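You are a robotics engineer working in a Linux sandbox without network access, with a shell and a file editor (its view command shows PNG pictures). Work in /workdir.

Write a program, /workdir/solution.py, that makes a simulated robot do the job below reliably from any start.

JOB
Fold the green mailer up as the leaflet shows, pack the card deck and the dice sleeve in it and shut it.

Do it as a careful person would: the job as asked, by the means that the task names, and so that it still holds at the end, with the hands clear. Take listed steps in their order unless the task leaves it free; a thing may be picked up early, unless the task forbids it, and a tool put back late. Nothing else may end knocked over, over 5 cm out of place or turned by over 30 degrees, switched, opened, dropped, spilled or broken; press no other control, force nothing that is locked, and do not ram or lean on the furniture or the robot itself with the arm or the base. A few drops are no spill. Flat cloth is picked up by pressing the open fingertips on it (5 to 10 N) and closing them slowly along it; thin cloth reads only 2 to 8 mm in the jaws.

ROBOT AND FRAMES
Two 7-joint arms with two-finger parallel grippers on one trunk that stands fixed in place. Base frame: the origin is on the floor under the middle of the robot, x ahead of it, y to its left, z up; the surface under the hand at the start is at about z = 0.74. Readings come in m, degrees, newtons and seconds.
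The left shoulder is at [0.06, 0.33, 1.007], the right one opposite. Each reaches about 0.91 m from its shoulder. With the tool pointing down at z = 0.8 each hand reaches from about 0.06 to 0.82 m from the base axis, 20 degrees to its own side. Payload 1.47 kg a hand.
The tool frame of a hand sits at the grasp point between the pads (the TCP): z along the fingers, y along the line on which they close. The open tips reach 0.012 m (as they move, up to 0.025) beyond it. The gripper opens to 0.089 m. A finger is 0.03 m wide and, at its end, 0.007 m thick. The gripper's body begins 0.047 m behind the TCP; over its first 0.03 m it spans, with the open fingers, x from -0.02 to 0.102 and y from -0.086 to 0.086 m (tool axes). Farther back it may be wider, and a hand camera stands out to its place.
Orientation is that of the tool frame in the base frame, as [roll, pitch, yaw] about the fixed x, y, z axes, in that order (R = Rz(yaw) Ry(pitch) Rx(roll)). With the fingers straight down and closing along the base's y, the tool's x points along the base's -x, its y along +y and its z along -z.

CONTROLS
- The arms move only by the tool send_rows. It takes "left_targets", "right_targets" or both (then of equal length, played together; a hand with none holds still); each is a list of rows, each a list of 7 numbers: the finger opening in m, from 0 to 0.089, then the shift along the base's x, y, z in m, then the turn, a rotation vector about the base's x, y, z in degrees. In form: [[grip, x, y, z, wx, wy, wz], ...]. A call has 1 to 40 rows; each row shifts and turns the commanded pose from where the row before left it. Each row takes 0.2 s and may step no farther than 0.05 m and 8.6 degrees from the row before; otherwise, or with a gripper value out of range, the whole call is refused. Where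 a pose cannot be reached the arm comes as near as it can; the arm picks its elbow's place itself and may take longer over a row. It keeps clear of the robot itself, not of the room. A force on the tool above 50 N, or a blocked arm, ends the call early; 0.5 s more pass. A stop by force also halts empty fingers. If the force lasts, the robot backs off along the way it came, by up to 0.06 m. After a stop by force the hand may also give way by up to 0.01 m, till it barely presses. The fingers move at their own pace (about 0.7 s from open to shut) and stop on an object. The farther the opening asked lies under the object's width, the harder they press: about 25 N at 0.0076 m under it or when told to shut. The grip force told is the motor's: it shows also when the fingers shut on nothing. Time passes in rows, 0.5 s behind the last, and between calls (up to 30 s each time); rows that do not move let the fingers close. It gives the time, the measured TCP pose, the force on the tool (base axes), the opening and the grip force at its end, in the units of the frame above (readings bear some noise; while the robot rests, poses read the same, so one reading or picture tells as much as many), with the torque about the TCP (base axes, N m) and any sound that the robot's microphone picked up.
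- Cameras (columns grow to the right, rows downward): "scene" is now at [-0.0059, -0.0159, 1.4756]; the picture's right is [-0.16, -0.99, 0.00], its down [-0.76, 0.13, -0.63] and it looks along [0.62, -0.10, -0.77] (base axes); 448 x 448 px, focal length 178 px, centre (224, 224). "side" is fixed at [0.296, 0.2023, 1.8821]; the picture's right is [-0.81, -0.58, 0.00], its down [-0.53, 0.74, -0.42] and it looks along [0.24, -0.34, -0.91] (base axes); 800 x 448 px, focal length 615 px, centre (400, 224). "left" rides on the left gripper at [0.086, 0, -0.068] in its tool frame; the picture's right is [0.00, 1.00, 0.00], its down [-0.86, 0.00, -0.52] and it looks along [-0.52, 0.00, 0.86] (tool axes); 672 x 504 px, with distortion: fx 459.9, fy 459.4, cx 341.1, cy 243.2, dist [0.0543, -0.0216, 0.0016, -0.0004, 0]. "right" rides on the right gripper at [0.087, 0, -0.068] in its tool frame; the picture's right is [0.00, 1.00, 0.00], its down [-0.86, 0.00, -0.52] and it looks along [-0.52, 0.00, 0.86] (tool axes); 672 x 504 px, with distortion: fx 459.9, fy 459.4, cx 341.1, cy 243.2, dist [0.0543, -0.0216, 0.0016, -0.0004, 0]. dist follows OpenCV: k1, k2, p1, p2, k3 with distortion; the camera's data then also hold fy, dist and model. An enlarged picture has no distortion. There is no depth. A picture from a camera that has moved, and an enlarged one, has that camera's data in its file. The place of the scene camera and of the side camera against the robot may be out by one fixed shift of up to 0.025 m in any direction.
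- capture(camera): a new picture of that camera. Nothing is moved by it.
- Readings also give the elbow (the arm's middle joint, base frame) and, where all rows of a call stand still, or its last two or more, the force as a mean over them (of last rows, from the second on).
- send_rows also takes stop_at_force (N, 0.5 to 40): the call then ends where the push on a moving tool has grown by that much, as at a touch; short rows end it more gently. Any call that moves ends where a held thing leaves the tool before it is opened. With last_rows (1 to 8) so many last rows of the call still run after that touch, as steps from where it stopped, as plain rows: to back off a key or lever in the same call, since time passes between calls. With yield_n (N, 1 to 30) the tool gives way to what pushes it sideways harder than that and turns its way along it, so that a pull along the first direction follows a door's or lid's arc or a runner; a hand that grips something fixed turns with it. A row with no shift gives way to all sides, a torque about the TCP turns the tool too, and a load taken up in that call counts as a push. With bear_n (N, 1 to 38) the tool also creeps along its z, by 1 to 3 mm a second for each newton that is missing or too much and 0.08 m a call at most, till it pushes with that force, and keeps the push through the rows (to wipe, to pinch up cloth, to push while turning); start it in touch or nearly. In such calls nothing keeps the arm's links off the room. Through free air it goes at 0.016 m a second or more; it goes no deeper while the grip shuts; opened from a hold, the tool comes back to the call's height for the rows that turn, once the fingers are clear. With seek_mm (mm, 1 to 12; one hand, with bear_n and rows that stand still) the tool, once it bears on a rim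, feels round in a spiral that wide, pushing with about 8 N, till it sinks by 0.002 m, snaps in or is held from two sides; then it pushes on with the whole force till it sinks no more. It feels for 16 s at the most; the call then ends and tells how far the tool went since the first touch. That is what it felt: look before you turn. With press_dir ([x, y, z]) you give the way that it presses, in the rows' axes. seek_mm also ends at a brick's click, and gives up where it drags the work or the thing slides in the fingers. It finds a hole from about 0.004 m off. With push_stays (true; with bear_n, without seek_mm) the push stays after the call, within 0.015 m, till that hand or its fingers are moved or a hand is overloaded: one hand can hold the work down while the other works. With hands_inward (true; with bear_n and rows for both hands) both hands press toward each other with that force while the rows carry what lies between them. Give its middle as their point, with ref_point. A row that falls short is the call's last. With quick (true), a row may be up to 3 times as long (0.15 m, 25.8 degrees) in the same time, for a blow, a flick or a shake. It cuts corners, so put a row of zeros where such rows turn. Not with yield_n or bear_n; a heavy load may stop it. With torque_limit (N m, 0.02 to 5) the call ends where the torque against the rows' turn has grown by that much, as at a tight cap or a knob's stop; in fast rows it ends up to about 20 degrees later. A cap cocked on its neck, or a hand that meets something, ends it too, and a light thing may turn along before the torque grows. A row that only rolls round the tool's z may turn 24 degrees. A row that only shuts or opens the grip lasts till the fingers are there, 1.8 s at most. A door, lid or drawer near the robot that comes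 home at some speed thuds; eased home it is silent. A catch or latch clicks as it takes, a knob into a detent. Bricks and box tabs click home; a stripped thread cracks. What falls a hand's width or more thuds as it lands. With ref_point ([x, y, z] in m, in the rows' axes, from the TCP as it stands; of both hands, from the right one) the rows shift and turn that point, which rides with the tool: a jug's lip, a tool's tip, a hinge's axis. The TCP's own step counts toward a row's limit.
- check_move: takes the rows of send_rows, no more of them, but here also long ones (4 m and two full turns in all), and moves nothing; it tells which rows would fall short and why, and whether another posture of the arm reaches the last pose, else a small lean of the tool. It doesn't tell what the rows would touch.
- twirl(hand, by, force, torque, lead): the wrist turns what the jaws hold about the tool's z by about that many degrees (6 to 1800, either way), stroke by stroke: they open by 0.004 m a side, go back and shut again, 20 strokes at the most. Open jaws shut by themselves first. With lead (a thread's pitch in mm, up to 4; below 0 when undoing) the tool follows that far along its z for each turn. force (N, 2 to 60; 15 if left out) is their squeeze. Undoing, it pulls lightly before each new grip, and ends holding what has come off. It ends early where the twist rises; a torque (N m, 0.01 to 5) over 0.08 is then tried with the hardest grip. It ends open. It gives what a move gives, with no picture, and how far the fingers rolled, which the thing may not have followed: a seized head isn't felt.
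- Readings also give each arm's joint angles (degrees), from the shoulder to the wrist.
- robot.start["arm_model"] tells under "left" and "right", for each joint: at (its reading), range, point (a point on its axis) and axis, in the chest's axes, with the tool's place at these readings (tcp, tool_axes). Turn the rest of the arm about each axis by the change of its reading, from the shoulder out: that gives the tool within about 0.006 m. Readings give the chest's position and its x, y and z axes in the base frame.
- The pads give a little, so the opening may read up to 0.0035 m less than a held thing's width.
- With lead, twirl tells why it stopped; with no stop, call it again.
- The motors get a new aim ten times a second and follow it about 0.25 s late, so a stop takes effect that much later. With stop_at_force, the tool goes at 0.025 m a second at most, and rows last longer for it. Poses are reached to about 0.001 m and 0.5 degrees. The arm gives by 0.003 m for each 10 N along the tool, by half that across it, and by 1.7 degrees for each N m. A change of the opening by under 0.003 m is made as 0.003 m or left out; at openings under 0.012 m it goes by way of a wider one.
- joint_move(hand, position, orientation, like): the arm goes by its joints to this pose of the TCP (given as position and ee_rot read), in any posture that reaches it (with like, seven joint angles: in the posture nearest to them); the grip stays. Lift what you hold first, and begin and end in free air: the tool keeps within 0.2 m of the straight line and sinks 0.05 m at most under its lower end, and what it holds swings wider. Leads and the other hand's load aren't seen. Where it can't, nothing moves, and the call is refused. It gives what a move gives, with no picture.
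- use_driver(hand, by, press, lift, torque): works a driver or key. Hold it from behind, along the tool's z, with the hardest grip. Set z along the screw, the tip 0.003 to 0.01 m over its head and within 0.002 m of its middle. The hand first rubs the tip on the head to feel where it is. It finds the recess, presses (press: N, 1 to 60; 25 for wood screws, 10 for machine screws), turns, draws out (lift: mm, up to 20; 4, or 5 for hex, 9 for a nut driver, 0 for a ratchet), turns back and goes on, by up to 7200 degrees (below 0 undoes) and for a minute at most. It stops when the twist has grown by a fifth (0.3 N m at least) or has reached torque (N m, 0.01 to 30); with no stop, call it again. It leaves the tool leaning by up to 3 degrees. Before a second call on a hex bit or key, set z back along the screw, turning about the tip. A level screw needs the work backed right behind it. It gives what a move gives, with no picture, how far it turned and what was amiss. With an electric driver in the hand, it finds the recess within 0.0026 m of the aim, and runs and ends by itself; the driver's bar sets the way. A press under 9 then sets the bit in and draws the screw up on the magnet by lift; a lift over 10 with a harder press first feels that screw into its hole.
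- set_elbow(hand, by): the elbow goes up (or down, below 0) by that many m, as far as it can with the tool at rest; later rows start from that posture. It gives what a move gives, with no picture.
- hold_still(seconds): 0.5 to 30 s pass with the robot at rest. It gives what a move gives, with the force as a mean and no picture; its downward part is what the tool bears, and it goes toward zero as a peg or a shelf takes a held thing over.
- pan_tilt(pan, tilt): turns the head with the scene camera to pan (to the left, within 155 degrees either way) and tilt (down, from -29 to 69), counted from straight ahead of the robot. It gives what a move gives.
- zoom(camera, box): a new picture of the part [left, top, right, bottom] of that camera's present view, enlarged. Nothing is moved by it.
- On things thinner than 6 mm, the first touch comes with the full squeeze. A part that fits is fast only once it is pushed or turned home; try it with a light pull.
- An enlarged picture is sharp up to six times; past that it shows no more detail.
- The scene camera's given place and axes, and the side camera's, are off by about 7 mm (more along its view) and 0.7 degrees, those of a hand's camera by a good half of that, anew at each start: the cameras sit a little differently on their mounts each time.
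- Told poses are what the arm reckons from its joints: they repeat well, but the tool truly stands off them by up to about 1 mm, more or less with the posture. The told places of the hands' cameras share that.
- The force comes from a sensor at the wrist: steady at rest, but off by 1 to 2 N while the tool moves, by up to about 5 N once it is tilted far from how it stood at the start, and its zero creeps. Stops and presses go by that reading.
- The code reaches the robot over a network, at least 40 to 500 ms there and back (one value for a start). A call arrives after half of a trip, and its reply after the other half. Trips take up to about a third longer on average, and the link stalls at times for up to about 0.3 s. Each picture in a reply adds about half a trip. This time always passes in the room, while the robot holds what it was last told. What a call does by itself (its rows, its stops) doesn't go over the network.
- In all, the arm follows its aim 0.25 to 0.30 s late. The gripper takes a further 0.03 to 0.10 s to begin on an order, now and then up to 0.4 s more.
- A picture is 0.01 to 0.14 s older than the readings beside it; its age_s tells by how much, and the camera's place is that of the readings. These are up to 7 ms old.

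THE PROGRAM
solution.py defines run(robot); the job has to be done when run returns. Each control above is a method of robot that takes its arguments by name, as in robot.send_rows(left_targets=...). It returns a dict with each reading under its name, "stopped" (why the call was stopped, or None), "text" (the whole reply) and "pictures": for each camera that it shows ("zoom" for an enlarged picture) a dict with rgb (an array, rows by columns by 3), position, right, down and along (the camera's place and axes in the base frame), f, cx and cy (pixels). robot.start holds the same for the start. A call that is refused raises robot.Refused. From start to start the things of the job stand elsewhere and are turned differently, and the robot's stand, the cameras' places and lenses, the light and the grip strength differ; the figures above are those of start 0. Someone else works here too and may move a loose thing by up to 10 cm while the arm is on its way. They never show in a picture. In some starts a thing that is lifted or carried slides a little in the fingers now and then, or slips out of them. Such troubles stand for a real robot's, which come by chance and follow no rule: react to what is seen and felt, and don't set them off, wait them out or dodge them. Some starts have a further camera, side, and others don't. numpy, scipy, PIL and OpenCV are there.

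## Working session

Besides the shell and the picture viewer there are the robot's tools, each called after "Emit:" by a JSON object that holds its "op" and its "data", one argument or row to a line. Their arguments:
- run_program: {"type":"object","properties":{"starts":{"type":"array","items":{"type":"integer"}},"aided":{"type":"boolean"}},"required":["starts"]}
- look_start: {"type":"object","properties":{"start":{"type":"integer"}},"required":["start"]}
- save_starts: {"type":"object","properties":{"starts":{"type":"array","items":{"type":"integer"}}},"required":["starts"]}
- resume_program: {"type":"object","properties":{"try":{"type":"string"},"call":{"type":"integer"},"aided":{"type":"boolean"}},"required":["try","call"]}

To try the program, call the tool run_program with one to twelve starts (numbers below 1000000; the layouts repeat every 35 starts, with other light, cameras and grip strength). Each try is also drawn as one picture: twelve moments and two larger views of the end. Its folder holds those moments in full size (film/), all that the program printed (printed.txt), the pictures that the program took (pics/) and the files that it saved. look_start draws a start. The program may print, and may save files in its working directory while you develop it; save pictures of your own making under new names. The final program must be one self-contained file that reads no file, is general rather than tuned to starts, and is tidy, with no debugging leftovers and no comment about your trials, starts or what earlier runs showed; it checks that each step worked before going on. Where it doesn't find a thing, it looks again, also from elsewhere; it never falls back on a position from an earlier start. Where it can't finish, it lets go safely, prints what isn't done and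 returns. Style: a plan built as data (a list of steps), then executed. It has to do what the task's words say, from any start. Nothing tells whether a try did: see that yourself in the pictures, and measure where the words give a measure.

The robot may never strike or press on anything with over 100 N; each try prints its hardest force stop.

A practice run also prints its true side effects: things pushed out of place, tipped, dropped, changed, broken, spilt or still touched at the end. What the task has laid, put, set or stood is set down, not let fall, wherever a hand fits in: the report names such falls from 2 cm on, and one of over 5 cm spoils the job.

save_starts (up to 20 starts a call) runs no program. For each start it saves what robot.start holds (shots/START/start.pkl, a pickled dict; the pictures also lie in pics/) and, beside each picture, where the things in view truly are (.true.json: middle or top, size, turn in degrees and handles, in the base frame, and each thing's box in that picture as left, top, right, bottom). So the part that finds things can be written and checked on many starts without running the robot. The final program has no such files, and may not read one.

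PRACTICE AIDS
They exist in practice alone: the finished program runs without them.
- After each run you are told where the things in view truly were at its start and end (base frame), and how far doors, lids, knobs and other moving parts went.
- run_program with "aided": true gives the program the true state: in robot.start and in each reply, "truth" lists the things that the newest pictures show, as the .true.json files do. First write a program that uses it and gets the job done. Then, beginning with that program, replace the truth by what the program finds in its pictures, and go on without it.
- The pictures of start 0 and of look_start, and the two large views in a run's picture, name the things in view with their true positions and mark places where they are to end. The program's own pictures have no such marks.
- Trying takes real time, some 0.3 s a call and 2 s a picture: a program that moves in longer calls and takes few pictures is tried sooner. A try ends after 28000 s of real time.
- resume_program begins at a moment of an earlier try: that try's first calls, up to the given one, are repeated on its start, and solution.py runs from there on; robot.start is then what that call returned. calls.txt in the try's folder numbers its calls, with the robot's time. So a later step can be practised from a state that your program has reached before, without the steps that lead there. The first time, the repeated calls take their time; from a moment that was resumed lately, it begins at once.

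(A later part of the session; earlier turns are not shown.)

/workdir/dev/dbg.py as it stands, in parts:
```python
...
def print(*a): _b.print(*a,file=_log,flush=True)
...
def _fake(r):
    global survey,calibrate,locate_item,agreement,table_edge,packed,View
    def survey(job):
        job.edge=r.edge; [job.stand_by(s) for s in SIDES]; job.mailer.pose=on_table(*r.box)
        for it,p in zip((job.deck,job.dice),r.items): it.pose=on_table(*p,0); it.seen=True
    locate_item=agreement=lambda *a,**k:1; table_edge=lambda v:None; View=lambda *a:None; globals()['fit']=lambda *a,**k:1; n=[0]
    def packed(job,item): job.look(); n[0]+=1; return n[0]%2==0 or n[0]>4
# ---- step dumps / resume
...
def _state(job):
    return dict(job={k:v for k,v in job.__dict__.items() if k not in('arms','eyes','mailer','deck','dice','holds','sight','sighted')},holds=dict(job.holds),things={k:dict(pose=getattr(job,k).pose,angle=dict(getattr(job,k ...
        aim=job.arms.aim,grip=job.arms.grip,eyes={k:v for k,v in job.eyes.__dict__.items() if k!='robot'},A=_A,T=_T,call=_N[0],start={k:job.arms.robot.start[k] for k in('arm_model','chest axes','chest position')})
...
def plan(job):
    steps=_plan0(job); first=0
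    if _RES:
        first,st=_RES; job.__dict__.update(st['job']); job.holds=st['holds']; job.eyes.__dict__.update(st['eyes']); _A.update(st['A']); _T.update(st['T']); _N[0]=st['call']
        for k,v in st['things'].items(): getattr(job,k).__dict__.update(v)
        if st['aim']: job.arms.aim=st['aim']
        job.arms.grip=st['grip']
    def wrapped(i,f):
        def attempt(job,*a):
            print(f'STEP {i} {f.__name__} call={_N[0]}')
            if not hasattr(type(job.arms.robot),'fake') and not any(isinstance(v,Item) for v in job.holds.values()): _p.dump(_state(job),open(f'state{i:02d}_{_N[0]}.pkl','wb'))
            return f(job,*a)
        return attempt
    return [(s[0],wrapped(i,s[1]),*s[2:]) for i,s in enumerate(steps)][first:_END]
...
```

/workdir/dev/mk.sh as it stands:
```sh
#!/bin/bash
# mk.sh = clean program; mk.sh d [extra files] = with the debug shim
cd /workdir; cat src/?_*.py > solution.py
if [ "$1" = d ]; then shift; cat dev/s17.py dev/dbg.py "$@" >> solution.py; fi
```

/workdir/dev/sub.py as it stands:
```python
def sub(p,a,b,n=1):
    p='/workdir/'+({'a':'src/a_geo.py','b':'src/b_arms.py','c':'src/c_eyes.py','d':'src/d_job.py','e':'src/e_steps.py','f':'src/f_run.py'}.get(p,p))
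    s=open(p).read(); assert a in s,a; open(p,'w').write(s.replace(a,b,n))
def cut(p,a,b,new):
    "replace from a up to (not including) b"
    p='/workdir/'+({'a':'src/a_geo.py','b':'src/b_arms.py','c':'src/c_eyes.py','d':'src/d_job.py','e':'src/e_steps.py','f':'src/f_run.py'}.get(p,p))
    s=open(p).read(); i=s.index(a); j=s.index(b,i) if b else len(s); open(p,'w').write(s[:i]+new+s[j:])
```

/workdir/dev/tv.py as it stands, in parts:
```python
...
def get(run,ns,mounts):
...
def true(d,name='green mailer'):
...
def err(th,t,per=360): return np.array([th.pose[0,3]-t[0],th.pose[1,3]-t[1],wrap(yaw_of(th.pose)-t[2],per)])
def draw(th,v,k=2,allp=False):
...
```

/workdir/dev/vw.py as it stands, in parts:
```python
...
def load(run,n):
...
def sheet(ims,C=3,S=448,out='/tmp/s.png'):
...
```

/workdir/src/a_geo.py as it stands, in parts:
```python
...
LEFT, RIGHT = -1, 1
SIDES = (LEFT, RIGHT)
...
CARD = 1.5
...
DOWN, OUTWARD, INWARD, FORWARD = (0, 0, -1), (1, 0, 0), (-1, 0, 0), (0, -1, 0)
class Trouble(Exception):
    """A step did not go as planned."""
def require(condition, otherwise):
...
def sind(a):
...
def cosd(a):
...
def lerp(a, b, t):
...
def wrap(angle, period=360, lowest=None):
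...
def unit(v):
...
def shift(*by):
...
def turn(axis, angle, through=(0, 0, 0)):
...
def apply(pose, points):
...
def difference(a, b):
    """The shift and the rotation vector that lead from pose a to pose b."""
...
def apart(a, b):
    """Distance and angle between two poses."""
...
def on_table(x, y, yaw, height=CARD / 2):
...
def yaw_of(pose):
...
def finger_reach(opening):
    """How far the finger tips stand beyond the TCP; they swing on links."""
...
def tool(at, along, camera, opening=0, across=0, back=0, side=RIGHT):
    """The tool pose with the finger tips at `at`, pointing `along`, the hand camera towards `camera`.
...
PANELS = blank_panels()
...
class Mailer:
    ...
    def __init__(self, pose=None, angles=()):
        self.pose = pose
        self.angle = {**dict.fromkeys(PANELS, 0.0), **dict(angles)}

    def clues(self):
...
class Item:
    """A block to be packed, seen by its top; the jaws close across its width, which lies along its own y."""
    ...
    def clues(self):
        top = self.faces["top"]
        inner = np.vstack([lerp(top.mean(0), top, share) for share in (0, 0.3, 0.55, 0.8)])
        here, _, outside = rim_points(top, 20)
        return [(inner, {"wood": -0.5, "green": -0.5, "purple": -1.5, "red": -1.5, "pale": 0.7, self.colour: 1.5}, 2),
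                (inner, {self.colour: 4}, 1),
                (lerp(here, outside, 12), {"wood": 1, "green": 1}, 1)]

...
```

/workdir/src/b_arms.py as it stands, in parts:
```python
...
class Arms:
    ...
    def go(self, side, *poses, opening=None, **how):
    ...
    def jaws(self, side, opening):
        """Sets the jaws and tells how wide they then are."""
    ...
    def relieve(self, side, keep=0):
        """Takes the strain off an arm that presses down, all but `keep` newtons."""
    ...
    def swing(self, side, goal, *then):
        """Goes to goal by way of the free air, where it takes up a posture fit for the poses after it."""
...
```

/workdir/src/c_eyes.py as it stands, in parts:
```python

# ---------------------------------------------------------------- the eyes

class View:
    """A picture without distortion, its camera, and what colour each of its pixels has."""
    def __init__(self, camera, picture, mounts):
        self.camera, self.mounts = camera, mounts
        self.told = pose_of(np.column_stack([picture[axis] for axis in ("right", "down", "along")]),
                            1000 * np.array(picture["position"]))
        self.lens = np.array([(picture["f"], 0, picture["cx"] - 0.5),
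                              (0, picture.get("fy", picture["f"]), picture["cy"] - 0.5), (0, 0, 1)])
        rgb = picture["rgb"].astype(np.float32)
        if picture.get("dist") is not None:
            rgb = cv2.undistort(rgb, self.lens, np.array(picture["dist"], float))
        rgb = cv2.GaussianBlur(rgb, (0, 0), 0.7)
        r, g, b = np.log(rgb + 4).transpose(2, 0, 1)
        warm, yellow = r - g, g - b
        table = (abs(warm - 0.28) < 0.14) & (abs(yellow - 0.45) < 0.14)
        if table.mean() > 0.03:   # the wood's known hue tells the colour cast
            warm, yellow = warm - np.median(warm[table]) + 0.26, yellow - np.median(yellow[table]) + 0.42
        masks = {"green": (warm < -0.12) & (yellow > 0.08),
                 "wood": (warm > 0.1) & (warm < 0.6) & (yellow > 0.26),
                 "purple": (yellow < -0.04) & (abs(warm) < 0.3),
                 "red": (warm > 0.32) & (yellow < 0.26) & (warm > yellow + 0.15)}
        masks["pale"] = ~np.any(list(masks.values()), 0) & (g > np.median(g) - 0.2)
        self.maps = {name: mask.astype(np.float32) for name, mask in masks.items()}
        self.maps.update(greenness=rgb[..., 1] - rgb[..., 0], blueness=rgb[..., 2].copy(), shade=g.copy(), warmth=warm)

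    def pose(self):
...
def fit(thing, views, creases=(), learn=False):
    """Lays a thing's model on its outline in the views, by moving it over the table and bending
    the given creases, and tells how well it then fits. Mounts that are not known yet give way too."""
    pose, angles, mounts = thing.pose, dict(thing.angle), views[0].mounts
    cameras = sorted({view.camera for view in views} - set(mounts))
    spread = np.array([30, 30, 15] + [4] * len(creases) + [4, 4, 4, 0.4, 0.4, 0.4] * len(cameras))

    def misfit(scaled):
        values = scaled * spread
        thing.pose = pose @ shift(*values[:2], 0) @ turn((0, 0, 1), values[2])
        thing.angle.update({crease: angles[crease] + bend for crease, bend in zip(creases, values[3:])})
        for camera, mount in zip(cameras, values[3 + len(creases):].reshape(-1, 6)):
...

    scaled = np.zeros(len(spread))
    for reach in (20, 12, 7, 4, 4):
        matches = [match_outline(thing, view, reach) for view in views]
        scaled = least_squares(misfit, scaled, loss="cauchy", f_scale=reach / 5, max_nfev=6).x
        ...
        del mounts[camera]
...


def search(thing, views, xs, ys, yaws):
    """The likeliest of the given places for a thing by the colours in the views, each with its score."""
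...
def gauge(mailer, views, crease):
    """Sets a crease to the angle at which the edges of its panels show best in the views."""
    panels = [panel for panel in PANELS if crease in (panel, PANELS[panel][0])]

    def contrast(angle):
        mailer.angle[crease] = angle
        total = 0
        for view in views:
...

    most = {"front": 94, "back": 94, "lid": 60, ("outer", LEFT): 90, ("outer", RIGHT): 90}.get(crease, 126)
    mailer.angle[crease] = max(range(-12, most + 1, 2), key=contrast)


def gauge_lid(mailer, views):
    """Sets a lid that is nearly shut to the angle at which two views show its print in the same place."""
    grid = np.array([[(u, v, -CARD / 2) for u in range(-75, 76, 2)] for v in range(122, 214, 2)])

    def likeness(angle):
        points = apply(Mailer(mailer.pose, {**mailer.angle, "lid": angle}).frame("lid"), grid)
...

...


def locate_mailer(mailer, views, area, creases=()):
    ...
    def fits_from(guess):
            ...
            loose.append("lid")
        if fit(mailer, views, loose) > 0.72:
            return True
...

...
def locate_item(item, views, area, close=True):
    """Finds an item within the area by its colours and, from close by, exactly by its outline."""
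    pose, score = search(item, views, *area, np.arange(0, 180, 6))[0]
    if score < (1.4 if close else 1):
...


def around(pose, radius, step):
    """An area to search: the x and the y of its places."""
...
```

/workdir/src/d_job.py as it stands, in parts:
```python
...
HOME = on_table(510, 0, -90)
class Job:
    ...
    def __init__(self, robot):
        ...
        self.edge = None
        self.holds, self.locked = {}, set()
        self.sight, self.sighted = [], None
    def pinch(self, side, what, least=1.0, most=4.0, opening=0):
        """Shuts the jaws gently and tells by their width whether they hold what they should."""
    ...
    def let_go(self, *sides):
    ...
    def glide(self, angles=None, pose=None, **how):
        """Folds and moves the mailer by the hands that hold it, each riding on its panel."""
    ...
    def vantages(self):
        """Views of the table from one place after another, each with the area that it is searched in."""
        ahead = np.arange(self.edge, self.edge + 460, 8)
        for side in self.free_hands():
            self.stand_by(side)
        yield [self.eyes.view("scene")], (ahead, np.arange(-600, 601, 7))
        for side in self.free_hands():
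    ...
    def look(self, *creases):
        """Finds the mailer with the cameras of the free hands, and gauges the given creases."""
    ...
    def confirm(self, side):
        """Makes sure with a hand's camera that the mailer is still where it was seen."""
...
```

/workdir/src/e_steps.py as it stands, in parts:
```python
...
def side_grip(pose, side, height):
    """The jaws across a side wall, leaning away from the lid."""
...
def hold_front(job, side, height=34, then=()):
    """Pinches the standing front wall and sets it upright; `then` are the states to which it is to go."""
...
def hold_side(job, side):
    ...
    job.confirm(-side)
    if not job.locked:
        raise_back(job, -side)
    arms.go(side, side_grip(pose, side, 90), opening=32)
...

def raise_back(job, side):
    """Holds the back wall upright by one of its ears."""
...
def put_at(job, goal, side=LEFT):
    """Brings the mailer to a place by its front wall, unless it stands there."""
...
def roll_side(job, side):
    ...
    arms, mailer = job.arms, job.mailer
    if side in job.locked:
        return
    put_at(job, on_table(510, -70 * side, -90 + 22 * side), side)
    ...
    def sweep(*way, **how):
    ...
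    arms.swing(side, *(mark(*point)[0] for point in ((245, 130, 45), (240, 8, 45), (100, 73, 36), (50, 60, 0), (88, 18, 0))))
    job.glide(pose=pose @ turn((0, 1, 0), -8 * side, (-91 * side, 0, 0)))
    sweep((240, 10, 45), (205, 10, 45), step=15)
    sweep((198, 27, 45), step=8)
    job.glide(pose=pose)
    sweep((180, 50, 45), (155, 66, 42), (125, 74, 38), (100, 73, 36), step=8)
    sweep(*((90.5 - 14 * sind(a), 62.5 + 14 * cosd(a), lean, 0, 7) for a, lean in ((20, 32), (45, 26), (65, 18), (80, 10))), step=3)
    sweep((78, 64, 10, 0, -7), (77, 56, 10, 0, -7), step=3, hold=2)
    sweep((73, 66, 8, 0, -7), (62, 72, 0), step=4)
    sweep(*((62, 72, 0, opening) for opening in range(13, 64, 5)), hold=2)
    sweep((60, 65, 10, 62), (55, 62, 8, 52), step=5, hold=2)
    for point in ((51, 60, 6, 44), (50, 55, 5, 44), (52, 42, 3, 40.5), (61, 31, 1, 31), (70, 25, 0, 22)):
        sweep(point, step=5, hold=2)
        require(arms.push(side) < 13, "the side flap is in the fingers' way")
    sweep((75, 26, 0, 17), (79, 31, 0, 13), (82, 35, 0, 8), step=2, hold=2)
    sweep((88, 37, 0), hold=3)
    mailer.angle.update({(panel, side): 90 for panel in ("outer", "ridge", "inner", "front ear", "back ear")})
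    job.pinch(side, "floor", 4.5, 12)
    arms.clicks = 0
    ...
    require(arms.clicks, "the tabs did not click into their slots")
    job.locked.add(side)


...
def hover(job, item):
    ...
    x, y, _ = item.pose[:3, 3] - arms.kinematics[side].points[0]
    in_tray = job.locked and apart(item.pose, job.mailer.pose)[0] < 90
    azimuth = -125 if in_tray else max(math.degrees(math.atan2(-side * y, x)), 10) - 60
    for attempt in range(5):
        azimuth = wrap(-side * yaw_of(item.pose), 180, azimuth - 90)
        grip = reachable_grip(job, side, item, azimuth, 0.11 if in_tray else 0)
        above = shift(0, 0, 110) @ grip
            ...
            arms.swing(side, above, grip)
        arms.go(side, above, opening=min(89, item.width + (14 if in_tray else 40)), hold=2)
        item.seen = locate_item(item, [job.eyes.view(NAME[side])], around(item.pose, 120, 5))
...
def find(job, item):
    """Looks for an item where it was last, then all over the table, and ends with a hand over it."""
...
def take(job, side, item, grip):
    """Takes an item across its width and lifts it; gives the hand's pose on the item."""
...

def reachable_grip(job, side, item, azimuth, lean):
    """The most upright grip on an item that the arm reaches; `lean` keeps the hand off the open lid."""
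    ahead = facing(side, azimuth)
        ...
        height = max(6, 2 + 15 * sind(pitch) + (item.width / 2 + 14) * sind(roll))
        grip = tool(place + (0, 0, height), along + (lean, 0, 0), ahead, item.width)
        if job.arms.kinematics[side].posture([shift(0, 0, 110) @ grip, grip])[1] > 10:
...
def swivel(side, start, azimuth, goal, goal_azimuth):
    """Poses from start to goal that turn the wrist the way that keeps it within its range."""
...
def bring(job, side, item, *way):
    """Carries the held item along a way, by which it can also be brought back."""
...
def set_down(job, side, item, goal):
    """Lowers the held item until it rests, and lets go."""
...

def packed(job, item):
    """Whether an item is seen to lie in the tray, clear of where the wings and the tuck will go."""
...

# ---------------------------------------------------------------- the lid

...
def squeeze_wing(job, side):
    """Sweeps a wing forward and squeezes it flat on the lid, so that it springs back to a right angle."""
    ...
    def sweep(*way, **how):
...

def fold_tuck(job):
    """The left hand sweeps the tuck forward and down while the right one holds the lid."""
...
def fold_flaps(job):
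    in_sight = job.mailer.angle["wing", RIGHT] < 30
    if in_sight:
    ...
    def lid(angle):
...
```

View /tmp/s.png

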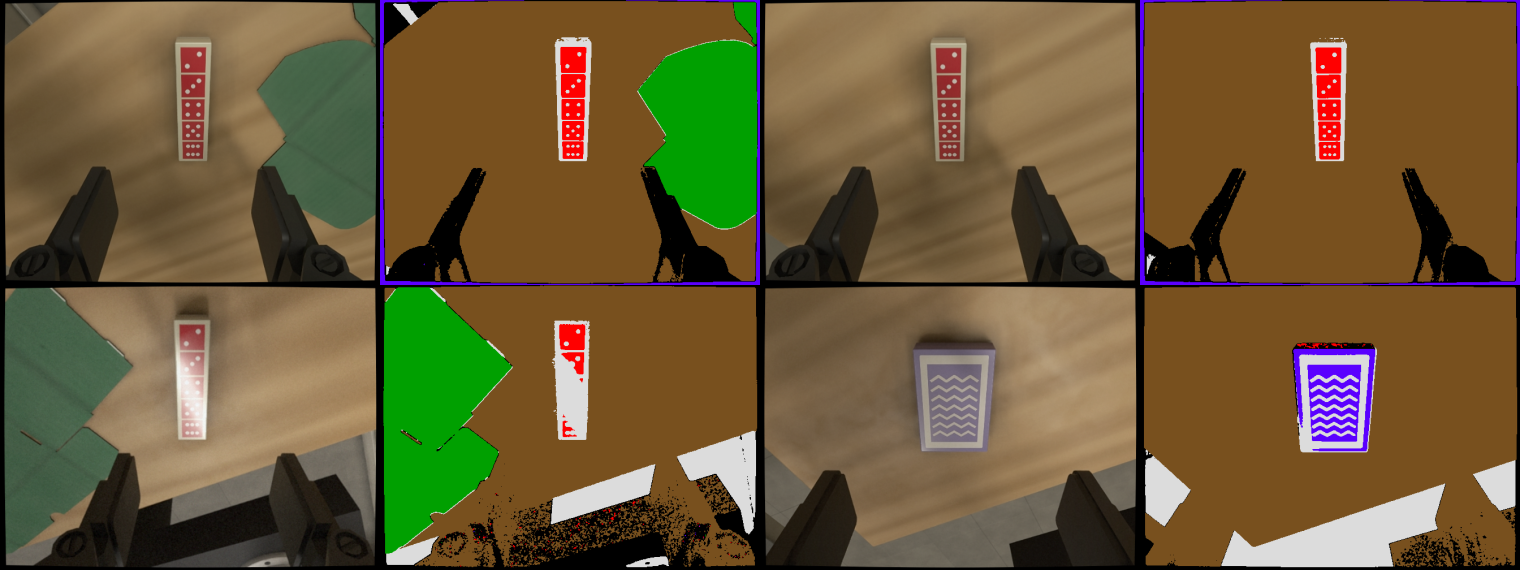

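```bash
cd /workdir; grep -h 'item.*True' runs/04[48]*/log.txt | awk '{split($3,a,":"); q=$7; sub("q=","",q); print $2,a[1],int(q*10)/10}' | sort | uniq -c | awk '{printf "%s %s %s:%s  ",$2,$3,$4,$1} END{print ""}'
cat > /tmp/ed.py <<'E'
from sub import *
sub('c','"purple": (yellow < -0.04) & (abs(warm) < 0.3),','"purple": (yellow < -0.04) & (abs(warm) < 0.3) & (b > 3),')
sub('c','(warm > yellow + 0.15)}','(warm > yellow + 0.15) & (r > 3.5)}')
cut('c','    pose, score = search(item','def around','''    before = item.pose
    item.pose, score = search(item, views, *area, np.arange(0, 180, 6))[0]
    if score + (fit(item, views) if close else 0.5) > 2.45:
        return True
    item.pose = before
    return False


''')
sub('d','''        ahead = np.arange(self.edge, self.edge + 460, 8)
''','''        table = (self.edge + np.arange(0, 420, 8), np.arange(-600, 601, 7))
''')
sub('d','(ahead, np.arange(-600, 601, 7))','table',2)
E
dev/py /tmp/ed.py; dev/mk.sh
cat > /tmp/it2.py <<'E'
import os;os.environ['OMP_NUM_THREADS']=os.environ['OPENBLAS_NUM_THREADS']='1'
from tv import *
from multiprocessing import Pool
def one(f):
    d=pickle.load(open(f,'rb')); o=[]
    if 'hover' not in d['where'] and 'packed' not in d['where'] and 'pack:' not in d['where']: return o
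    d['pic']['rgb']=cv2.imdecode(d['jpg'],1); V=View(d['cam'],d['pic'],d['mounts'])
    for it in (Item("card deck","purple","purple",91,59,19),Item("dice sleeve","red","pale",104,26,22)):
        if it.name not in d['things']: continue
        t=true(d,it.name); z=d['things'][it.name]['centre'][2]*1000-740-it.height/2
        hov='hover' in d['where']; c=V.pose()[:2,3] if hov else d['pose'][:2,3]
        there=np.hypot(*(c-t[:2]))<(130 if hov else 60)
        if not there and np.hypot(*(c-t[:2]))<250 or z>30: continue
        it.pose=on_table(0,0,0,z if there else 0); it.pose,s=search(it,[V],*around(on_table(*(t[:2] if there else c),0),60 if there else 100,6),np.arange(0,180,9))[0]; q=fit(it,[V])
        o.append((hov,it.name[:4],there,round(float(s+q),2),round(float(q),2),round(float(np.abs(err(it,t,180)).max()),1),f[14:-4]))
    return o
R=sum(Pool(2).map(one,sorted(glob.glob('/workdir/runs/04[48]*/view*.pkl'))),[])
for hov in(True,False):
  for n in('card','dice'):
    T=sorted(r[3:] for r in R if r[:3]==(hov,n,True)); F=sorted(r[3:] for r in R if r[:3]==(hov,n,False))
    print('hover' if hov else 'tray',n,len(T),'\n low',T[:4],'med',T[len(T)//2][:2],'\n err',sorted(T,key=lambda r:-r[2])[:3],'\n false',F[-3:])
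E
time dev/py /tmp/it2.py
```

```text
card find 0:14  card hover 0:2  card hover 0.6:1  card hover 0.7:2  card hover 0.8:12  card hover 0.9:13  card hover 1:10  card packed 0.6:1  card packed 0.8:4  card packed 0.9:4  dice find 0:15  dice hover 0.4:2  dice hover 0.7:1  dice hover 0.9:2  dice hover 1:38  dice packed 0.7:4  dice packed 0.8:2  dice packed 0.9:14  dice packed 1:3  
hover card 39 
 low [(3.6, 0.65, 0.9, '044_start4/view008'), (3.63, 0.56, 3.9, '044_start01/view006'), (3.84, 0.86, 3.9, '044_start4/view007'), (3.96, 0.76, 1.7, '044_start01/view008')] med (4.25, 1.0) 
 err [(4.3, 1.0, 7.9, '044_start12/view007'), (4.28, 1.0, 7.8, '048_start12/view007'), (4.25, 1.0, 7.6, '048_start12/view008')] 
 false [(1.28, 0.0, 701.1, '048_start9/view008'), (1.32, 0.0, 775.6, '048_start11/view010'), (1.33, 0.0, 757.7, '048_start11/view009')]
hover dice 42 
 low [(1.97, 0.0, 36.0, '044_start4/view072'), (2.92, 0.46, 44.8, '044_start11/view012'), (3.31, 0.71, 17.5, '048_start11/view010'), (3.39, 0.7, 19.1, '048_start11/view009')] med (4.24, 1.0) 
 err [(2.92, 0.46, 44.8, '044_start11/view012'), (1.97, 0.0, 36.0, '044_start4/view072'), (3.79, 0.85, 19.2, '048_start11/view008')] 
 false [(2.08, 0.16, 770.6, '044_start01/view005'), (2.11, 0.08, 846.6, '044_start4/view065'), (2.19, 0.6, 591.1, '044_start4/view008')]
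tray card 46 
 low [(2.75, 0.17, 43.3, '048_start9/view094'), (2.88, 0.31, 89.0, '044_start6/view063'), (3.05, 0.46, 89.9, '048_start5/view089'), (3.13, 0.56, 89.7, '048_start0/view079')] med (4.18, 0.9) 
 err [(3.89, 0.8, 119.0, '044_start4/view073'), (3.25, 0.5, 90.0, '044_start4/view078'), (3.05, 0.46, 89.9, '048_start5/view089')] 
 false [(0.95, 0.0, 368.0, '048_start5/view081'), (0.99, 0.0, 411.4, '048_start5/view080'), (1.02, 0.0, 314.0, '048_start5/view082')]
tray dice 19 
 low [(3.74, 1.0, 0.3, '048_start5/view090'), (3.8, 1.0, 1.7, '044_start8/view066'), (3.82, 0.93, 1.6, '048_start0/view076'), (3.82, 0.98, 1.1, '048_start9/view096')] med (3.85, 0.98) 
 err [(3.83, 1.0, 2.9, '044_start6/view064'), (3.87, 1.0, 2.7, '048_start9/view094'), (3.96, 1.0, 2.3, '044_start10/view068')] 
 false [(1.45, 0.33, 334.9, '048_start5/view082'), (1.51, 0.39, 326.8, '048_start5/view084'), (1.62, 0.89, 336.2, '044_start4/view073')]
real	0m15.629s
user	0m25.639s
sys	0m0.825s
```

```bash
cd /workdir; grep -E 'item|MOVED|Could' runs/048_start11/log.txt | cut -c1-150; cat > /tmp/t.py <<'E'
from tv import *
ims=[]
for run,n in(('048_start11',8),('048_start11',9),('048_start11',10),('044_start4',72),('044_start4',8),('044_start12',7)):
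    D,V=get(run,[n],{}); V[0].mounts.update(D[0]['mounts']); it=Item("dice sleeve","red","pale",104,26,22) if run!='044_start12' else Item("card deck","purple","purple",91,59,19); t=true(D[0],it.name)
    r=locate_item(it,V,around(on_table(*V[0].pose()[:2,3],0),160,5)); print(r,err(it,t,180),t); ims.append(draw(it,V[0],1,True))
vw.sheet(ims,3,450)
E
dev/py /tmp/t.py
```

```text
  item card find v4 True s=1.77 q=0.00 err=-25.0,8.0,-4.0
  item card hover:1038 v5 True s=2.33 q=1.00 err=-0.7,-0.2,0.4
  item card hover:1038 v6 True s=2.30 q=1.00 err=-0.7,-0.5,0.5
  item dice find v7 True s=1.92 q=0.00 err=-13.0,9.0,1.0
  item dice hover:1038 v8 True s=1.80 q=1.00 err=-5.6,-4.8,0.1
  item dice hover:1038 v9 True s=1.76 q=1.00 err=7.0,-10.2,-0.1
  item dice hover:1038 v10 True s=1.70 q=1.00 err=12.9,-13.0,-0.2
Could not roll in the left side wall: the side flap is in the fingers' way
Could not roll in the left side wall: the side flap is in the fingers' way
Could not roll in the left side wall: the mailer is not to be found
Could not roll in the left side wall: the mailer is not to be found
True [ 1.16 -7.76  0.18] (403.0, -350.0, 155.0)
True [ 13.88 -13.41  -0.16] (403.0, -350.0, 155.0)
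True [-5.09 -4.69 -0.15] (403.0, -350.0, 155.0)
False [-499.  269.  -90.] (499.0, -269.0, 90.0)
False [-623.  313.  -34.] (623.0, -313.0, 34.0)
True [-7.55  2.   -0.37] (514.0, 188.0, -22.0)
```

View /tmp/s.png

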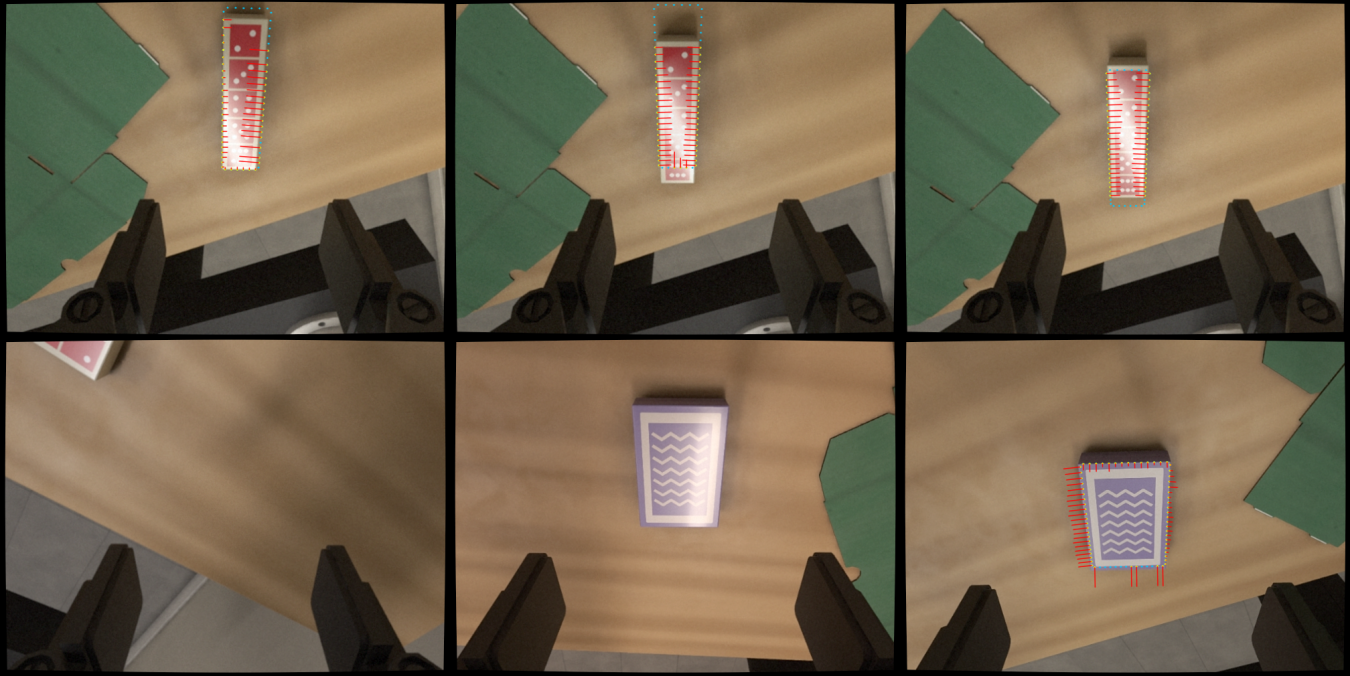

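```bash
cd /workdir; cat > /tmp/ed.py <<'E'
from sub import *
sub('c','''    for reach in (20, 12, 7, 4, 4):
''','''    close = apart(pose, views[0].pose())[0] < 260
    for reach in (56, 32, 16, 8, 4, 4) if close else (20, 12, 7, 4, 4):
''')
E
dev/py /tmp/ed.py; dev/mk.sh; dev/py /tmp/t.py; dev/py /tmp/it2.py
```

```text
True [ 1.15 -7.75  0.17] (403.0, -350.0, 155.0)
True [ 13.43 -13.22  -0.13] (403.0, -350.0, 155.0)
True [ 13.07 -13.21  -0.18] (403.0, -350.0, 155.0)
False [-499.  269.  -90.] (499.0, -269.0, 90.0)
True [-75.98 573.23  62.72] (623.0, -313.0, 34.0)
True [-7.6   2.   -0.37] (514.0, 188.0, -22.0)
hover card 39 
 low [(3.6, 0.65, 0.9, '044_start4/view008'), (3.64, 0.58, 4.2, '044_start01/view006'), (3.84, 0.86, 3.9, '044_start4/view007'), (3.96, 0.76, 1.7, '044_start01/view008')] med (4.25, 1.0) 
 err [(4.3, 1.0, 8.0, '044_start12/view007'), (4.28, 1.0, 7.8, '048_start12/view007'), (4.25, 1.0, 7.6, '048_start12/view008')] 
 false [(1.28, 0.0, 701.1, '048_start9/view008'), (1.32, 0.0, 775.6, '048_start11/view010'), (1.33, 0.0, 757.7, '048_start11/view009')]
hover dice 42 
 low [(2.25, 0.28, 35.8, '044_start4/view072'), (2.92, 0.46, 44.8, '044_start11/view012'), (3.59, 1.0, 13.0, '048_start11/view010'), (3.68, 1.0, 13.4, '048_start11/view009')] med (4.24, 1.0) 
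 err [(2.92, 0.46, 44.8, '044_start11/view012'), (2.25, 0.28, 35.8, '044_start4/view072'), (3.68, 1.0, 13.4, '048_start11/view009')] 
 false [(2.35, 0.5, 658.2, '044_start12/view007'), (2.37, 0.77, 588.9, '044_start4/view008'), (2.38, 0.35, 847.8, '044_start4/view065')]
tray card 46 
 low [(2.75, 0.17, 43.3, '048_start9/view094'), (2.88, 0.31, 89.0, '044_start6/view063'), (3.05, 0.46, 89.9, '048_start5/view089'), (3.13, 0.56, 89.7, '048_start0/view079')] med (4.18, 0.9) 
 err [(3.89, 0.8, 119.0, '044_start4/view073'), (3.25, 0.5, 90.0, '044_start4/view078'), (3.05, 0.46, 89.9, '048_start5/view089')] 
 false [(0.95, 0.0, 368.0, '048_start5/view081'), (0.99, 0.0, 411.4, '048_start5/view080'), (1.02, 0.0, 314.0, '048_start5/view082')]
tray dice 19 
 low [(3.74, 1.0, 0.3, '048_start5/view090'), (3.8, 1.0, 1.7, '044_start8/view066'), (3.82, 0.93, 1.6, '048_start0/view076'), (3.82, 0.98, 1.1, '048_start9/view096')] med (3.85, 0.98) 
 err [(3.83, 1.0, 2.9, '044_start6/view064'), (3.87, 1.0, 2.7, '048_start9/view094'), (3.96, 1.0, 2.3, '044_start10/view068')] 
 false [(1.45, 0.33, 334.9, '048_start5/view082'), (1.51, 0.39, 326.8, '048_start5/view084'), (1.62, 0.89, 336.2, '044_start4/view073')]
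```

```bash
cd /workdir; cat > /tmp/ed.py <<'E'
from sub import *
sub('c','''    close = apart(pose, views[0].pose())[0] < 260
    for reach in (56, 32, 16, 8, 4, 4) if close else (20, 12, 7, 4, 4):
''','''    for reach in (20, 12, 7, 4, 4):
''')
cut('a','        inner = np.vstack([lerp(top.mean','        return [(inner, {"wood": -0.5','''        inner = np.vstack([lerp(top.mean(0), top, share) for share in (0, 0.3, 0.55, 0.75, 0.9)])
        around = np.vstack([lerp(top, np.roll(top, -1, 0), share) + gap * unit(top - np.roll(top, 1, 0))
                            for share in (0.2, 0.5, 0.8) for gap in (5, 12)])
''')
sub('a','(lerp(here, outside, 12), {"wood"','(around, {"wood"')
sub('a','around = np.vstack','beside = np.vstack'); sub('a','(around, {"wood"','(beside, {"wood"')
E
dev/py /tmp/ed.py; dev/mk.sh; dev/py /tmp/t.py; dev/py /tmp/it2.py;  python3 /tmp/it.py
```

```text
True [ 1.1  -7.78  0.19] (403.0, -350.0, 155.0)
True [-1.58 -6.23 -0.15] (403.0, -350.0, 155.0)
True [-5.09 -4.69 -0.15] (403.0, -350.0, 155.0)
False [-499.  269.  -90.] (499.0, -269.0, 90.0)
False [-623.  313.  -34.] (623.0, -313.0, 34.0)
True [-7.77  2.14 -0.36] (514.0, 188.0, -22.0)
hover card 39 
 low [(3.34, 0.65, 1.0, '044_start4/view008'), (3.41, 0.57, 4.6, '044_start01/view006'), (3.53, 0.86, 3.8, '044_start4/view007'), (3.66, 0.75, 0.6, '044_start4/view065')] med (4.02, 1.0) 
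 err [(3.97, 1.0, 7.9, '044_start12/view007'), (3.94, 1.0, 7.8, '048_start12/view007'), (4.02, 1.0, 7.6, '048_start12/view008')] 
 false [(1.17, 0.0, 682.5, '048_start2/view010'), (1.19, 0.0, 757.6, '048_start11/view010'), (1.2, 0.0, 757.7, '048_start11/view009')]
hover dice 42 
 low [(2.14, 0.28, 29.8, '044_start4/view072'), (2.67, 0.46, 44.8, '044_start11/view012'), (3.33, 1.0, 13.2, '048_start11/view010'), (3.41, 1.0, 9.9, '048_start11/view009')] med (4.06, 1.0) 
 err [(2.67, 0.46, 44.8, '044_start11/view012'), (2.14, 0.28, 29.8, '044_start4/view072'), (3.33, 1.0, 13.2, '048_start11/view010')] 
 false [(1.87, 0.5, 659.5, '044_start6/view006'), (2.02, 0.21, 644.2, '044_start12/view007'), (2.11, 0.08, 846.6, '044_start4/view065')]
tray card 46 
 low [(2.72, 0.31, 89.5, '048_start9/view093'), (2.75, 0.3, 89.1, '044_start10/view068'), (2.87, 0.47, 89.4, '048_start5/view092'), (2.87, 0.47, 89.8, '044_start7/view068')] med (3.95, 0.86) 
 err [(3.6, 0.8, 118.8, '044_start4/view073'), (2.95, 0.53, 89.9, '048_start5/view089'), (3.02, 0.5, 89.9, '044_start4/view078')] 
 false [(0.88, 0.0, 384.0, '044_start4/view063'), (0.98, 0.0, 374.0, '048_start5/view082'), (1.0, 0.0, 387.4, '048_start5/view080')]
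tray dice 19 
 low [(3.65, 1.0, 0.3, '048_start5/view090'), (3.67, 0.93, 0.5, '044_start7/view068'), (3.67, 0.98, 0.6, '048_start5/view092'), (3.69, 1.0, 0.5, '044_start7/view069')] med (3.73, 0.98) 
 err [(3.75, 1.0, 3.0, '044_start6/view064'), (3.75, 1.0, 2.7, '048_start9/view094'), (3.76, 1.0, 2.2, '044_start10/view068')] 
 false [(1.37, 0.44, 428.4, '048_start5/view081'), (1.42, 0.45, 441.9, '048_start5/view082'), (1.67, 0.89, 336.2, '044_start4/view073')]
scene card 102 
 true low [(2.55, 'runs/048_start0/view007.pkl'), (2.56, 'runs/048_start0/view001.pkl'), (2.56, 'shots/0/start.pkl'), (2.57, 'runs/043_start0/view001.pkl')] 2.7 
 false high [(1.2, 'shots/8/start.pkl'), (1.22, 'shots/7/start.pkl'), (1.49, 'shots/16/start.pkl')] 
 missed []
scene dice 102 
 true low [(2.59, 'shots/15/start.pkl'), (2.6, 'shots/4/start.pkl'), (2.62, 'runs/048_start2/view001.pkl'), (2.66, 'runs/048_start2/view006.pkl')] 2.82 
 false high [(1.21, 'runs/044_start10/view001.pkl'), (1.21, 'runs/044_start10/view004.pkl'), (1.22, 'runs/044_start10/view010.pkl')] 
 missed []
hand card 166 
 true low [(2.53, 'runs/044_start4/view007.pkl'), (2.53, 'runs/044_start4/view008.pkl'), (2.71, 'runs/044_start01/view006.pkl'), (2.71, 'runs/044_start10/view005.pkl')] 2.94 
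 false high [(1.4, 'runs/043_start9/view003.pkl'), (1.4, 'runs/044_start10/view003.pkl'), (1.42, 'runs/048_start9/view003.pkl')] 
 missed []
hand dice 166 
 true low [(2.32, 'runs/048_start11/view010.pkl'), (2.33, 'runs/048_start9/view003.pkl'), (2.34, 'runs/044_start10/view003.pkl'), (2.48, 'runs/044_start11/view013.pkl')] 2.915 
 false high [(1.44, 'runs/048_start12/view007.pkl'), (1.46, 'runs/044_start12/view007.pkl'), (1.51, 'runs/044_start8/view059.pkl')] 
 missed []
```

```bash
cd /workdir
cat > /tmp/ed.py <<'E'
from sub import *
# gauge
cut('c','    def contrast(angle):','        total = 0','''    most = {"front": 94, "back": 94, "lid": 60, ("outer", LEFT): 90, ("outer", RIGHT): 90}.get(crease, 126)
    choices = [{crease: angle} for angle in range(-12, most + 1, 2)]
    if crease[0] == "outer" and crease[1] not in mailer.locked:
        panels.append(("inner", crease[1]))
        choices = [{crease: angle, panels[-1]: curl} for angle in range(0, 90, 5) for curl in range(0, 130, 10)]

    def contrast(angles):
        mailer.angle.update(angles)
''')
sub('c','PANELS[panel][0])]\n\n    most','PANELS[panel][0])]\n    most')
cut('c','''    most = {"front": 94, "back": 94, "lid": 60, ("outer", LEFT): 90, ("outer", RIGHT): 90}.get(crease, 126)
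    mailer.angle[crease] = max''','def gauge_lid','''    mailer.angle.update(max(choices, key=contrast))


''')
sub('c','''        if fit(mailer, views, loose) > 0.72:''','''        loose += [(panel, s) for s in SIDES if mailer.curled(s) for panel in ("outer", "inner")]
        if fit(mailer, views, loose) > 0.72:''')
sub('a','''        self.pose = pose
        self.angle = {**dict.fromkeys(PANELS, 0.0), **dict(angles)}
''','''        self.pose, self.locked = pose, set()
        self.angle = {**dict.fromkeys(PANELS, 0.0), **dict(angles)}

    def curled(self, side):
        """Whether a side flap has been rolled and has sprung back."""
        return side not in self.locked and self.angle["inner", side] > 45
''')
sub('d','self.holds, self.locked = {}, set()','self.holds = {}')
# hold_side
cut('e','    if not job.locked:\n        raise_back','def raise_back','''    assisted = not mailer.locked and not mailer.curled(-side)
    if assisted:
        raise_back(job, -side)
    arms.go(side, side_grip(pose, side, 90), opening=32)
    arms.go(side, side_grip(pose, side, 35 if side in mailer.locked else 22), step=15, hold=1)
    job.pinch(side, "floor", *((4.5, 9.5) if side in mailer.locked else (1, 4)))
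    mailer.angle.update({("front ear", side): 90, ("back ear", side): 90})
    if assisted:
        job.let_go(-side)
    if not mailer.locked and min(mailer.angle["front"], mailer.angle["back"]) < 84:
        arms.go(side, side_grip(pose, side, 2), step=2, hold=2)
        arms.relieve(side, 4)
    mailer.angle["front"] = 90


''')
sub('e','    if side in job.locked:\n        return','    if side in mailer.locked:\n        return')
cut('e','    job.glide(pose=pose @ turn((0, 1, 0), -8 * side','    for point in ((51, 60','''    job.glide(pose=pose @ turn((0, 1, 0), -8 * side, (-91 * side, 0, 0)))
    if mailer.curled(side):
        sweep((180, 110, 45, 85), (150, 70, 45, 85), (90, 72, 45, 85), step=12)
        job.glide(pose=pose)
        sweep((80, 86, 45, 85), (67, 90, 40, 75), (54, 81, 30, 62), (49, 70, 20, 52), step=5, hold=2)
    else:
        sweep((240, 10, 45), (205, 10, 45), step=15)
        sweep((198, 27, 45), step=8)
        job.glide(pose=pose)
        sweep((180, 50, 45), (155, 66, 42), (125, 74, 38), (100, 73, 36), step=8)
        sweep(*((90.5 - 14 * sind(a), 62.5 + 14 * cosd(a), lean, 0, 7) for a, lean in ((20, 32), (45, 26), (65, 18), (80, 10))), step=3)
        sweep((78, 64, 10, 0, -7), (77, 56, 10, 0, -7), step=3, hold=2)
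        sweep((73, 66, 8, 0, -7), (62, 72, 0), step=4)
        sweep(*((62, 72, 0, opening) for opening in range(13, 64, 5)), hold=2)
        sweep((60, 65, 10, 62), (55, 62, 8, 52), step=5, hold=2)
''')
sub('e','''    mailer.angle.update({(panel, side): 90 for panel in ("outer", "ridge", "inner", "front ear", "back ear")})
    job.pinch(side, "floor", 4.5, 12)''','''    job.pinch(side, "floor", 4.5, 12)''')
sub('e','''    job.locked.add(side)
''','''    mailer.locked.add(side)
    mailer.angle.update({(panel, side): 90 for panel in ("outer", "ridge", "inner", "front ear", "back ear")})
''')
# hover without the tray
sub('e','''    in_tray = job.locked and apart(item.pose, job.mailer.pose)[0] < 90
    azimuth = -125 if in_tray else max(math.degrees(math.atan2(-side * y, x)), 10) - 60
''','''    azimuth, item.seen = max(math.degrees(math.atan2(-side * y, x)), 10) - 60, False
''')
sub('e','reachable_grip(job, side, item, azimuth, 0.11 if in_tray else 0)','reachable_grip(job, side, item, azimuth)')
sub('e','opening=min(89, item.width + (14 if in_tray else 40))','opening=min(89, item.width + 40)')
sub('e','''def reachable_grip(job, side, item, azimuth, lean):
    """The most upright grip on an item that the arm reaches; `lean` keeps the hand off the open lid."""''','''def reachable_grip(job, side, item, azimuth):
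    """The most upright grip on an item that the arm reaches."""''')
sub('e','along + (lean, 0, 0), ahead','along, ahead')
cut('e','def packed(job, item):','# ------------------------------------------------'+'---------------- the lid','''def in_tray(job, item):
    """Whether an item is seen to lie in the tray."""
    views, tray, before = job.look(), job.mailer.pose, item.pose
    finds = []
    for level in (CARD,) if item is job.deck else (CARD, CARD + job.deck.height):
        item.pose = on_table(0, 0, 0, level)
        if locate_item(item, views, around(tray, 70, 4)):
            finds.append((fit(item, views), item.pose))
    item.pose = max(finds, key=lambda find: find[0])[1] if finds else before
    return bool(finds) and all(abs(apply(np.linalg.inv(tray), item.pose[:3, 3])[:2]) < (80, 50))


def berth(job, item, side=RIGHT):
    """Where an item is to lie, the deck on the tray's floor and the dice across it, and the hand's pose on it."""
    pose = job.mailer.pose
    if item is job.deck:
        return pose @ shift(0, 3, 0.75) @ turn((0, 0, 1), 90), pose @ tool((0, -9, 6.75), DOWN, FORWARD, item.width)
    return pose @ shift(0, -14, 20.5), pose @ tool((0, -14, 26.5), (0, 0.11, -1), INWARD, item.width, side=side)


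def fetch(job, item):
    """Takes an item from the table and brings it into the tray from the side, in front of the open lid."""
    pose = job.mailer.pose
    side, azimuth, grip = find(job, item)
    hold = take(job, side, item, grip)
    goal = shift(0, 0, hold[2, 3] + finger_reach(item.width) * hold[2, 2] - 6) @ berth(job, item, side)[1]
    lift, goal_azimuth = (shift(0, 0, 75), -150) if item is job.deck else (shift(0, 0, 55), -60)
    forward = shift(*-20 * pose[:3, 1])
    beside = shift(*side * 270 * pose[:3, 0]) @ forward @ lift @ turn((0, 0, 1), -side * 30, goal[:3, 3]) @ goal
    raised = shift(0, 0, 75) @ grip
    bring(job, side, item, raised, *swivel(side, raised, azimuth, beside, goal_azimuth - side * (yaw_of(pose) + 90)))
    job.confirm(-side)
    bring(job, side, item, forward @ lift @ goal, lift @ goal)
    set_down(job, side, item, goal)
    job.arms.go(side, shift(0, 0, 40) @ forward @ forward @ job.arms.aim[side])


def settle(job, item):
    """Moves an item within the tray until it lies clear of where the wings and the tuck will go."""
    arms = job.arms
    for _ in range(4):
        require(in_tray(job, item), f"the {item.name} does not lie in the tray")
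        u, v, _ = apply(np.linalg.inv(job.mailer.pose) @ item.pose, item.faces["top"]).T
        if abs(u).max() < 68 and -48 < v.min() and v.max() < 57:
            return
        place, goal = berth(job, item)
        twist = turn((0, 0, 1), wrap(yaw_of(item.pose) - yaw_of(place), 180), place[:3, 3])
        grip = shift(*difference(place, item.pose)[0]) @ twist @ goal
        arms.jaws(LEFT, item.width + 14)
        arms.swing(LEFT, shift(0, 0, 110) @ grip, grip, goal)
        take(job, LEFT, item, grip)
        bring(job, LEFT, item, shift(0, 0, 40) @ goal)
        set_down(job, LEFT, item, goal)
    raise Trouble(f"the {item.name} does not stay in its place")


def pack(job, item):
    put_at(job, HOME)
    if not in_tray(job, item):
        fetch(job, item)
    settle(job, item)


''')
cut('e','    in_sight = job.mailer.angle["wing"','    fold_tuck(job)','''    """Folds the wings and the tuck; as long as the dice can be reached, they are kept clear of them."""
    within_reach = job.mailer.angle["tuck"] < 30
    if within_reach:
        pack(job, job.dice)
    put_at(job, HOME)
    hold_front(job, LEFT, 46)
    squeeze_wing(job, RIGHT)
    job.let_go(LEFT)
    job.arms.go(LEFT, shift(-40, 80, 40) @ job.arms.aim[LEFT])
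    if within_reach:
        settle(job, job.dice)
''')
sub('dev/dbg.py',"global survey,calibrate,locate_item,agreement,table_edge,packed,View","global survey,calibrate,locate_item,agreement,table_edge,in_tray,View")
sub('dev/dbg.py',"    def packed(job,item): job.look(); n[0]+=1; return n[0]%2==0 or n[0]>4","""    def in_tray(job,item):
        job.look(); n[0]+=1
        if n[0] in(1,3): return False
        item.pose=shift(0,31*(n[0]==7),0)@berth(job,item)[0]; return True""")
sub('dev/dbg.py',"seen=getattr(getattr(job,k),'seen',0))","seen=getattr(getattr(job,k),'seen',0),locked=set(job.mailer.locked))")
sub('dev/dbg.py',"        if st['aim']:","        if 'locked' in st['job']: job.mailer.locked=st['job']['locked']\n        if st['aim']:")
E
dev/py /tmp/ed.py; grep -n 'job.locked\|packed' src/*.py; dev/mk.sh; grep -n 'look\|Could' runs/048_start11/log.txt | tail -8; grep -n 'look\|Could' runs/044_start12/log.txt | tail -8; ls runs/048_start11 runs/044_start12 | grep -E 'state(09|10|11)|view0[4-9]' | tr '\n' ' '
```

```text
src/a_geo.py:191:    """A block to be packed, seen by its top; the jaws close across its width, which lies along its own y."""
src/f_run.py:60:    print("Not done: " + "; ".join(step[0] for step in steps) if steps else "The mailer is folded, packed and shut.")
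223:  look roll_side:968 v49 q=0.91 err=0.4,0.7,-1.0 fr=91/88 ba=91/90 
238:Could not roll in the left side wall: the side flap is in the fingers' way
244:  look  v51 q=0.76 err=0.2,-0.3,0.0 fr=91/91 ba=91/89 oL=52/50 
253:  look roll_side:968 v55 q=0.73 err=0.8,-0.3,-0.3 fr=89/91 ba=91/89 
268:Could not roll in the left side wall: the side flap is in the fingers' way
274:  look  v57 q=0.78 err=0.2,-0.7,-0.5 fr=91/91 ba=90/89 oL=46/44 
283:Could not roll in the left side wall: the mailer is not to be found
287:Could not roll in the left side wall: the mailer is not to be found
218:Could not roll in the right side wall: it found no way there; nothing moved
219:  look  v51 q=0.76 err=-0.1,0.3,0.4 fr=80/80 ba=77/76 oR=90/51 
233:  look roll_side:956 v53 q=0.75 err=-0.7,0.0,-0.1 fr=83/89 ba=86/85 
253:Could not roll in the right side wall: the right hand shut to 2.4 mm and missed its hold
260:  look  v55 q=0.80 err=-0.7,-0.4,0.1 fr=80/80 ba=77/76 oR=90/19 
274:  look roll_side:954 v58 q=0.80 err=-0.8,-0.3,0.1 fr=80/80 ba=75/74 
287:  look roll_side:956 v60 q=0.84 err=-0.6,0.5,-0.3 fr=83/90 ba=86/86 
307:Could not roll in the right side wall: the right hand shut to 25.7 mm and missed its hold
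state09_217.pkl state10_242.pkl state10_345.pkl state10_395.pkl view040.pkl view041.pkl view042.pkl view043.pkl view044.pkl view045.pkl view046.pkl view047.pkl view048.pkl view049.pkl view050.pkl view051.pkl view052.pkl view053.pkl view054.pkl view055.pkl view056.pkl view057.pkl view058.pkl view059.pkl view060.pkl state09_223.pkl state10_305.pkl state10_366.pkl state10_409.pkl view040.pkl view041.pkl view042.pkl view043.pkl view044.pkl view045.pkl view046.pkl view047.pkl view048.pkl view049.pkl view050.pkl view051.pkl view052.pkl view053.pkl view054.pkl view055.pkl view056.pkl view057.pkl view058.pkl view059.pkl view060.pkl view061.pkl view062.pkl view063.pkl view064.pkl view065.pkl view066.pkl view067.pkl view068.pkl view069.pkl view070.pkl view071.pkl view072.pkl 
```

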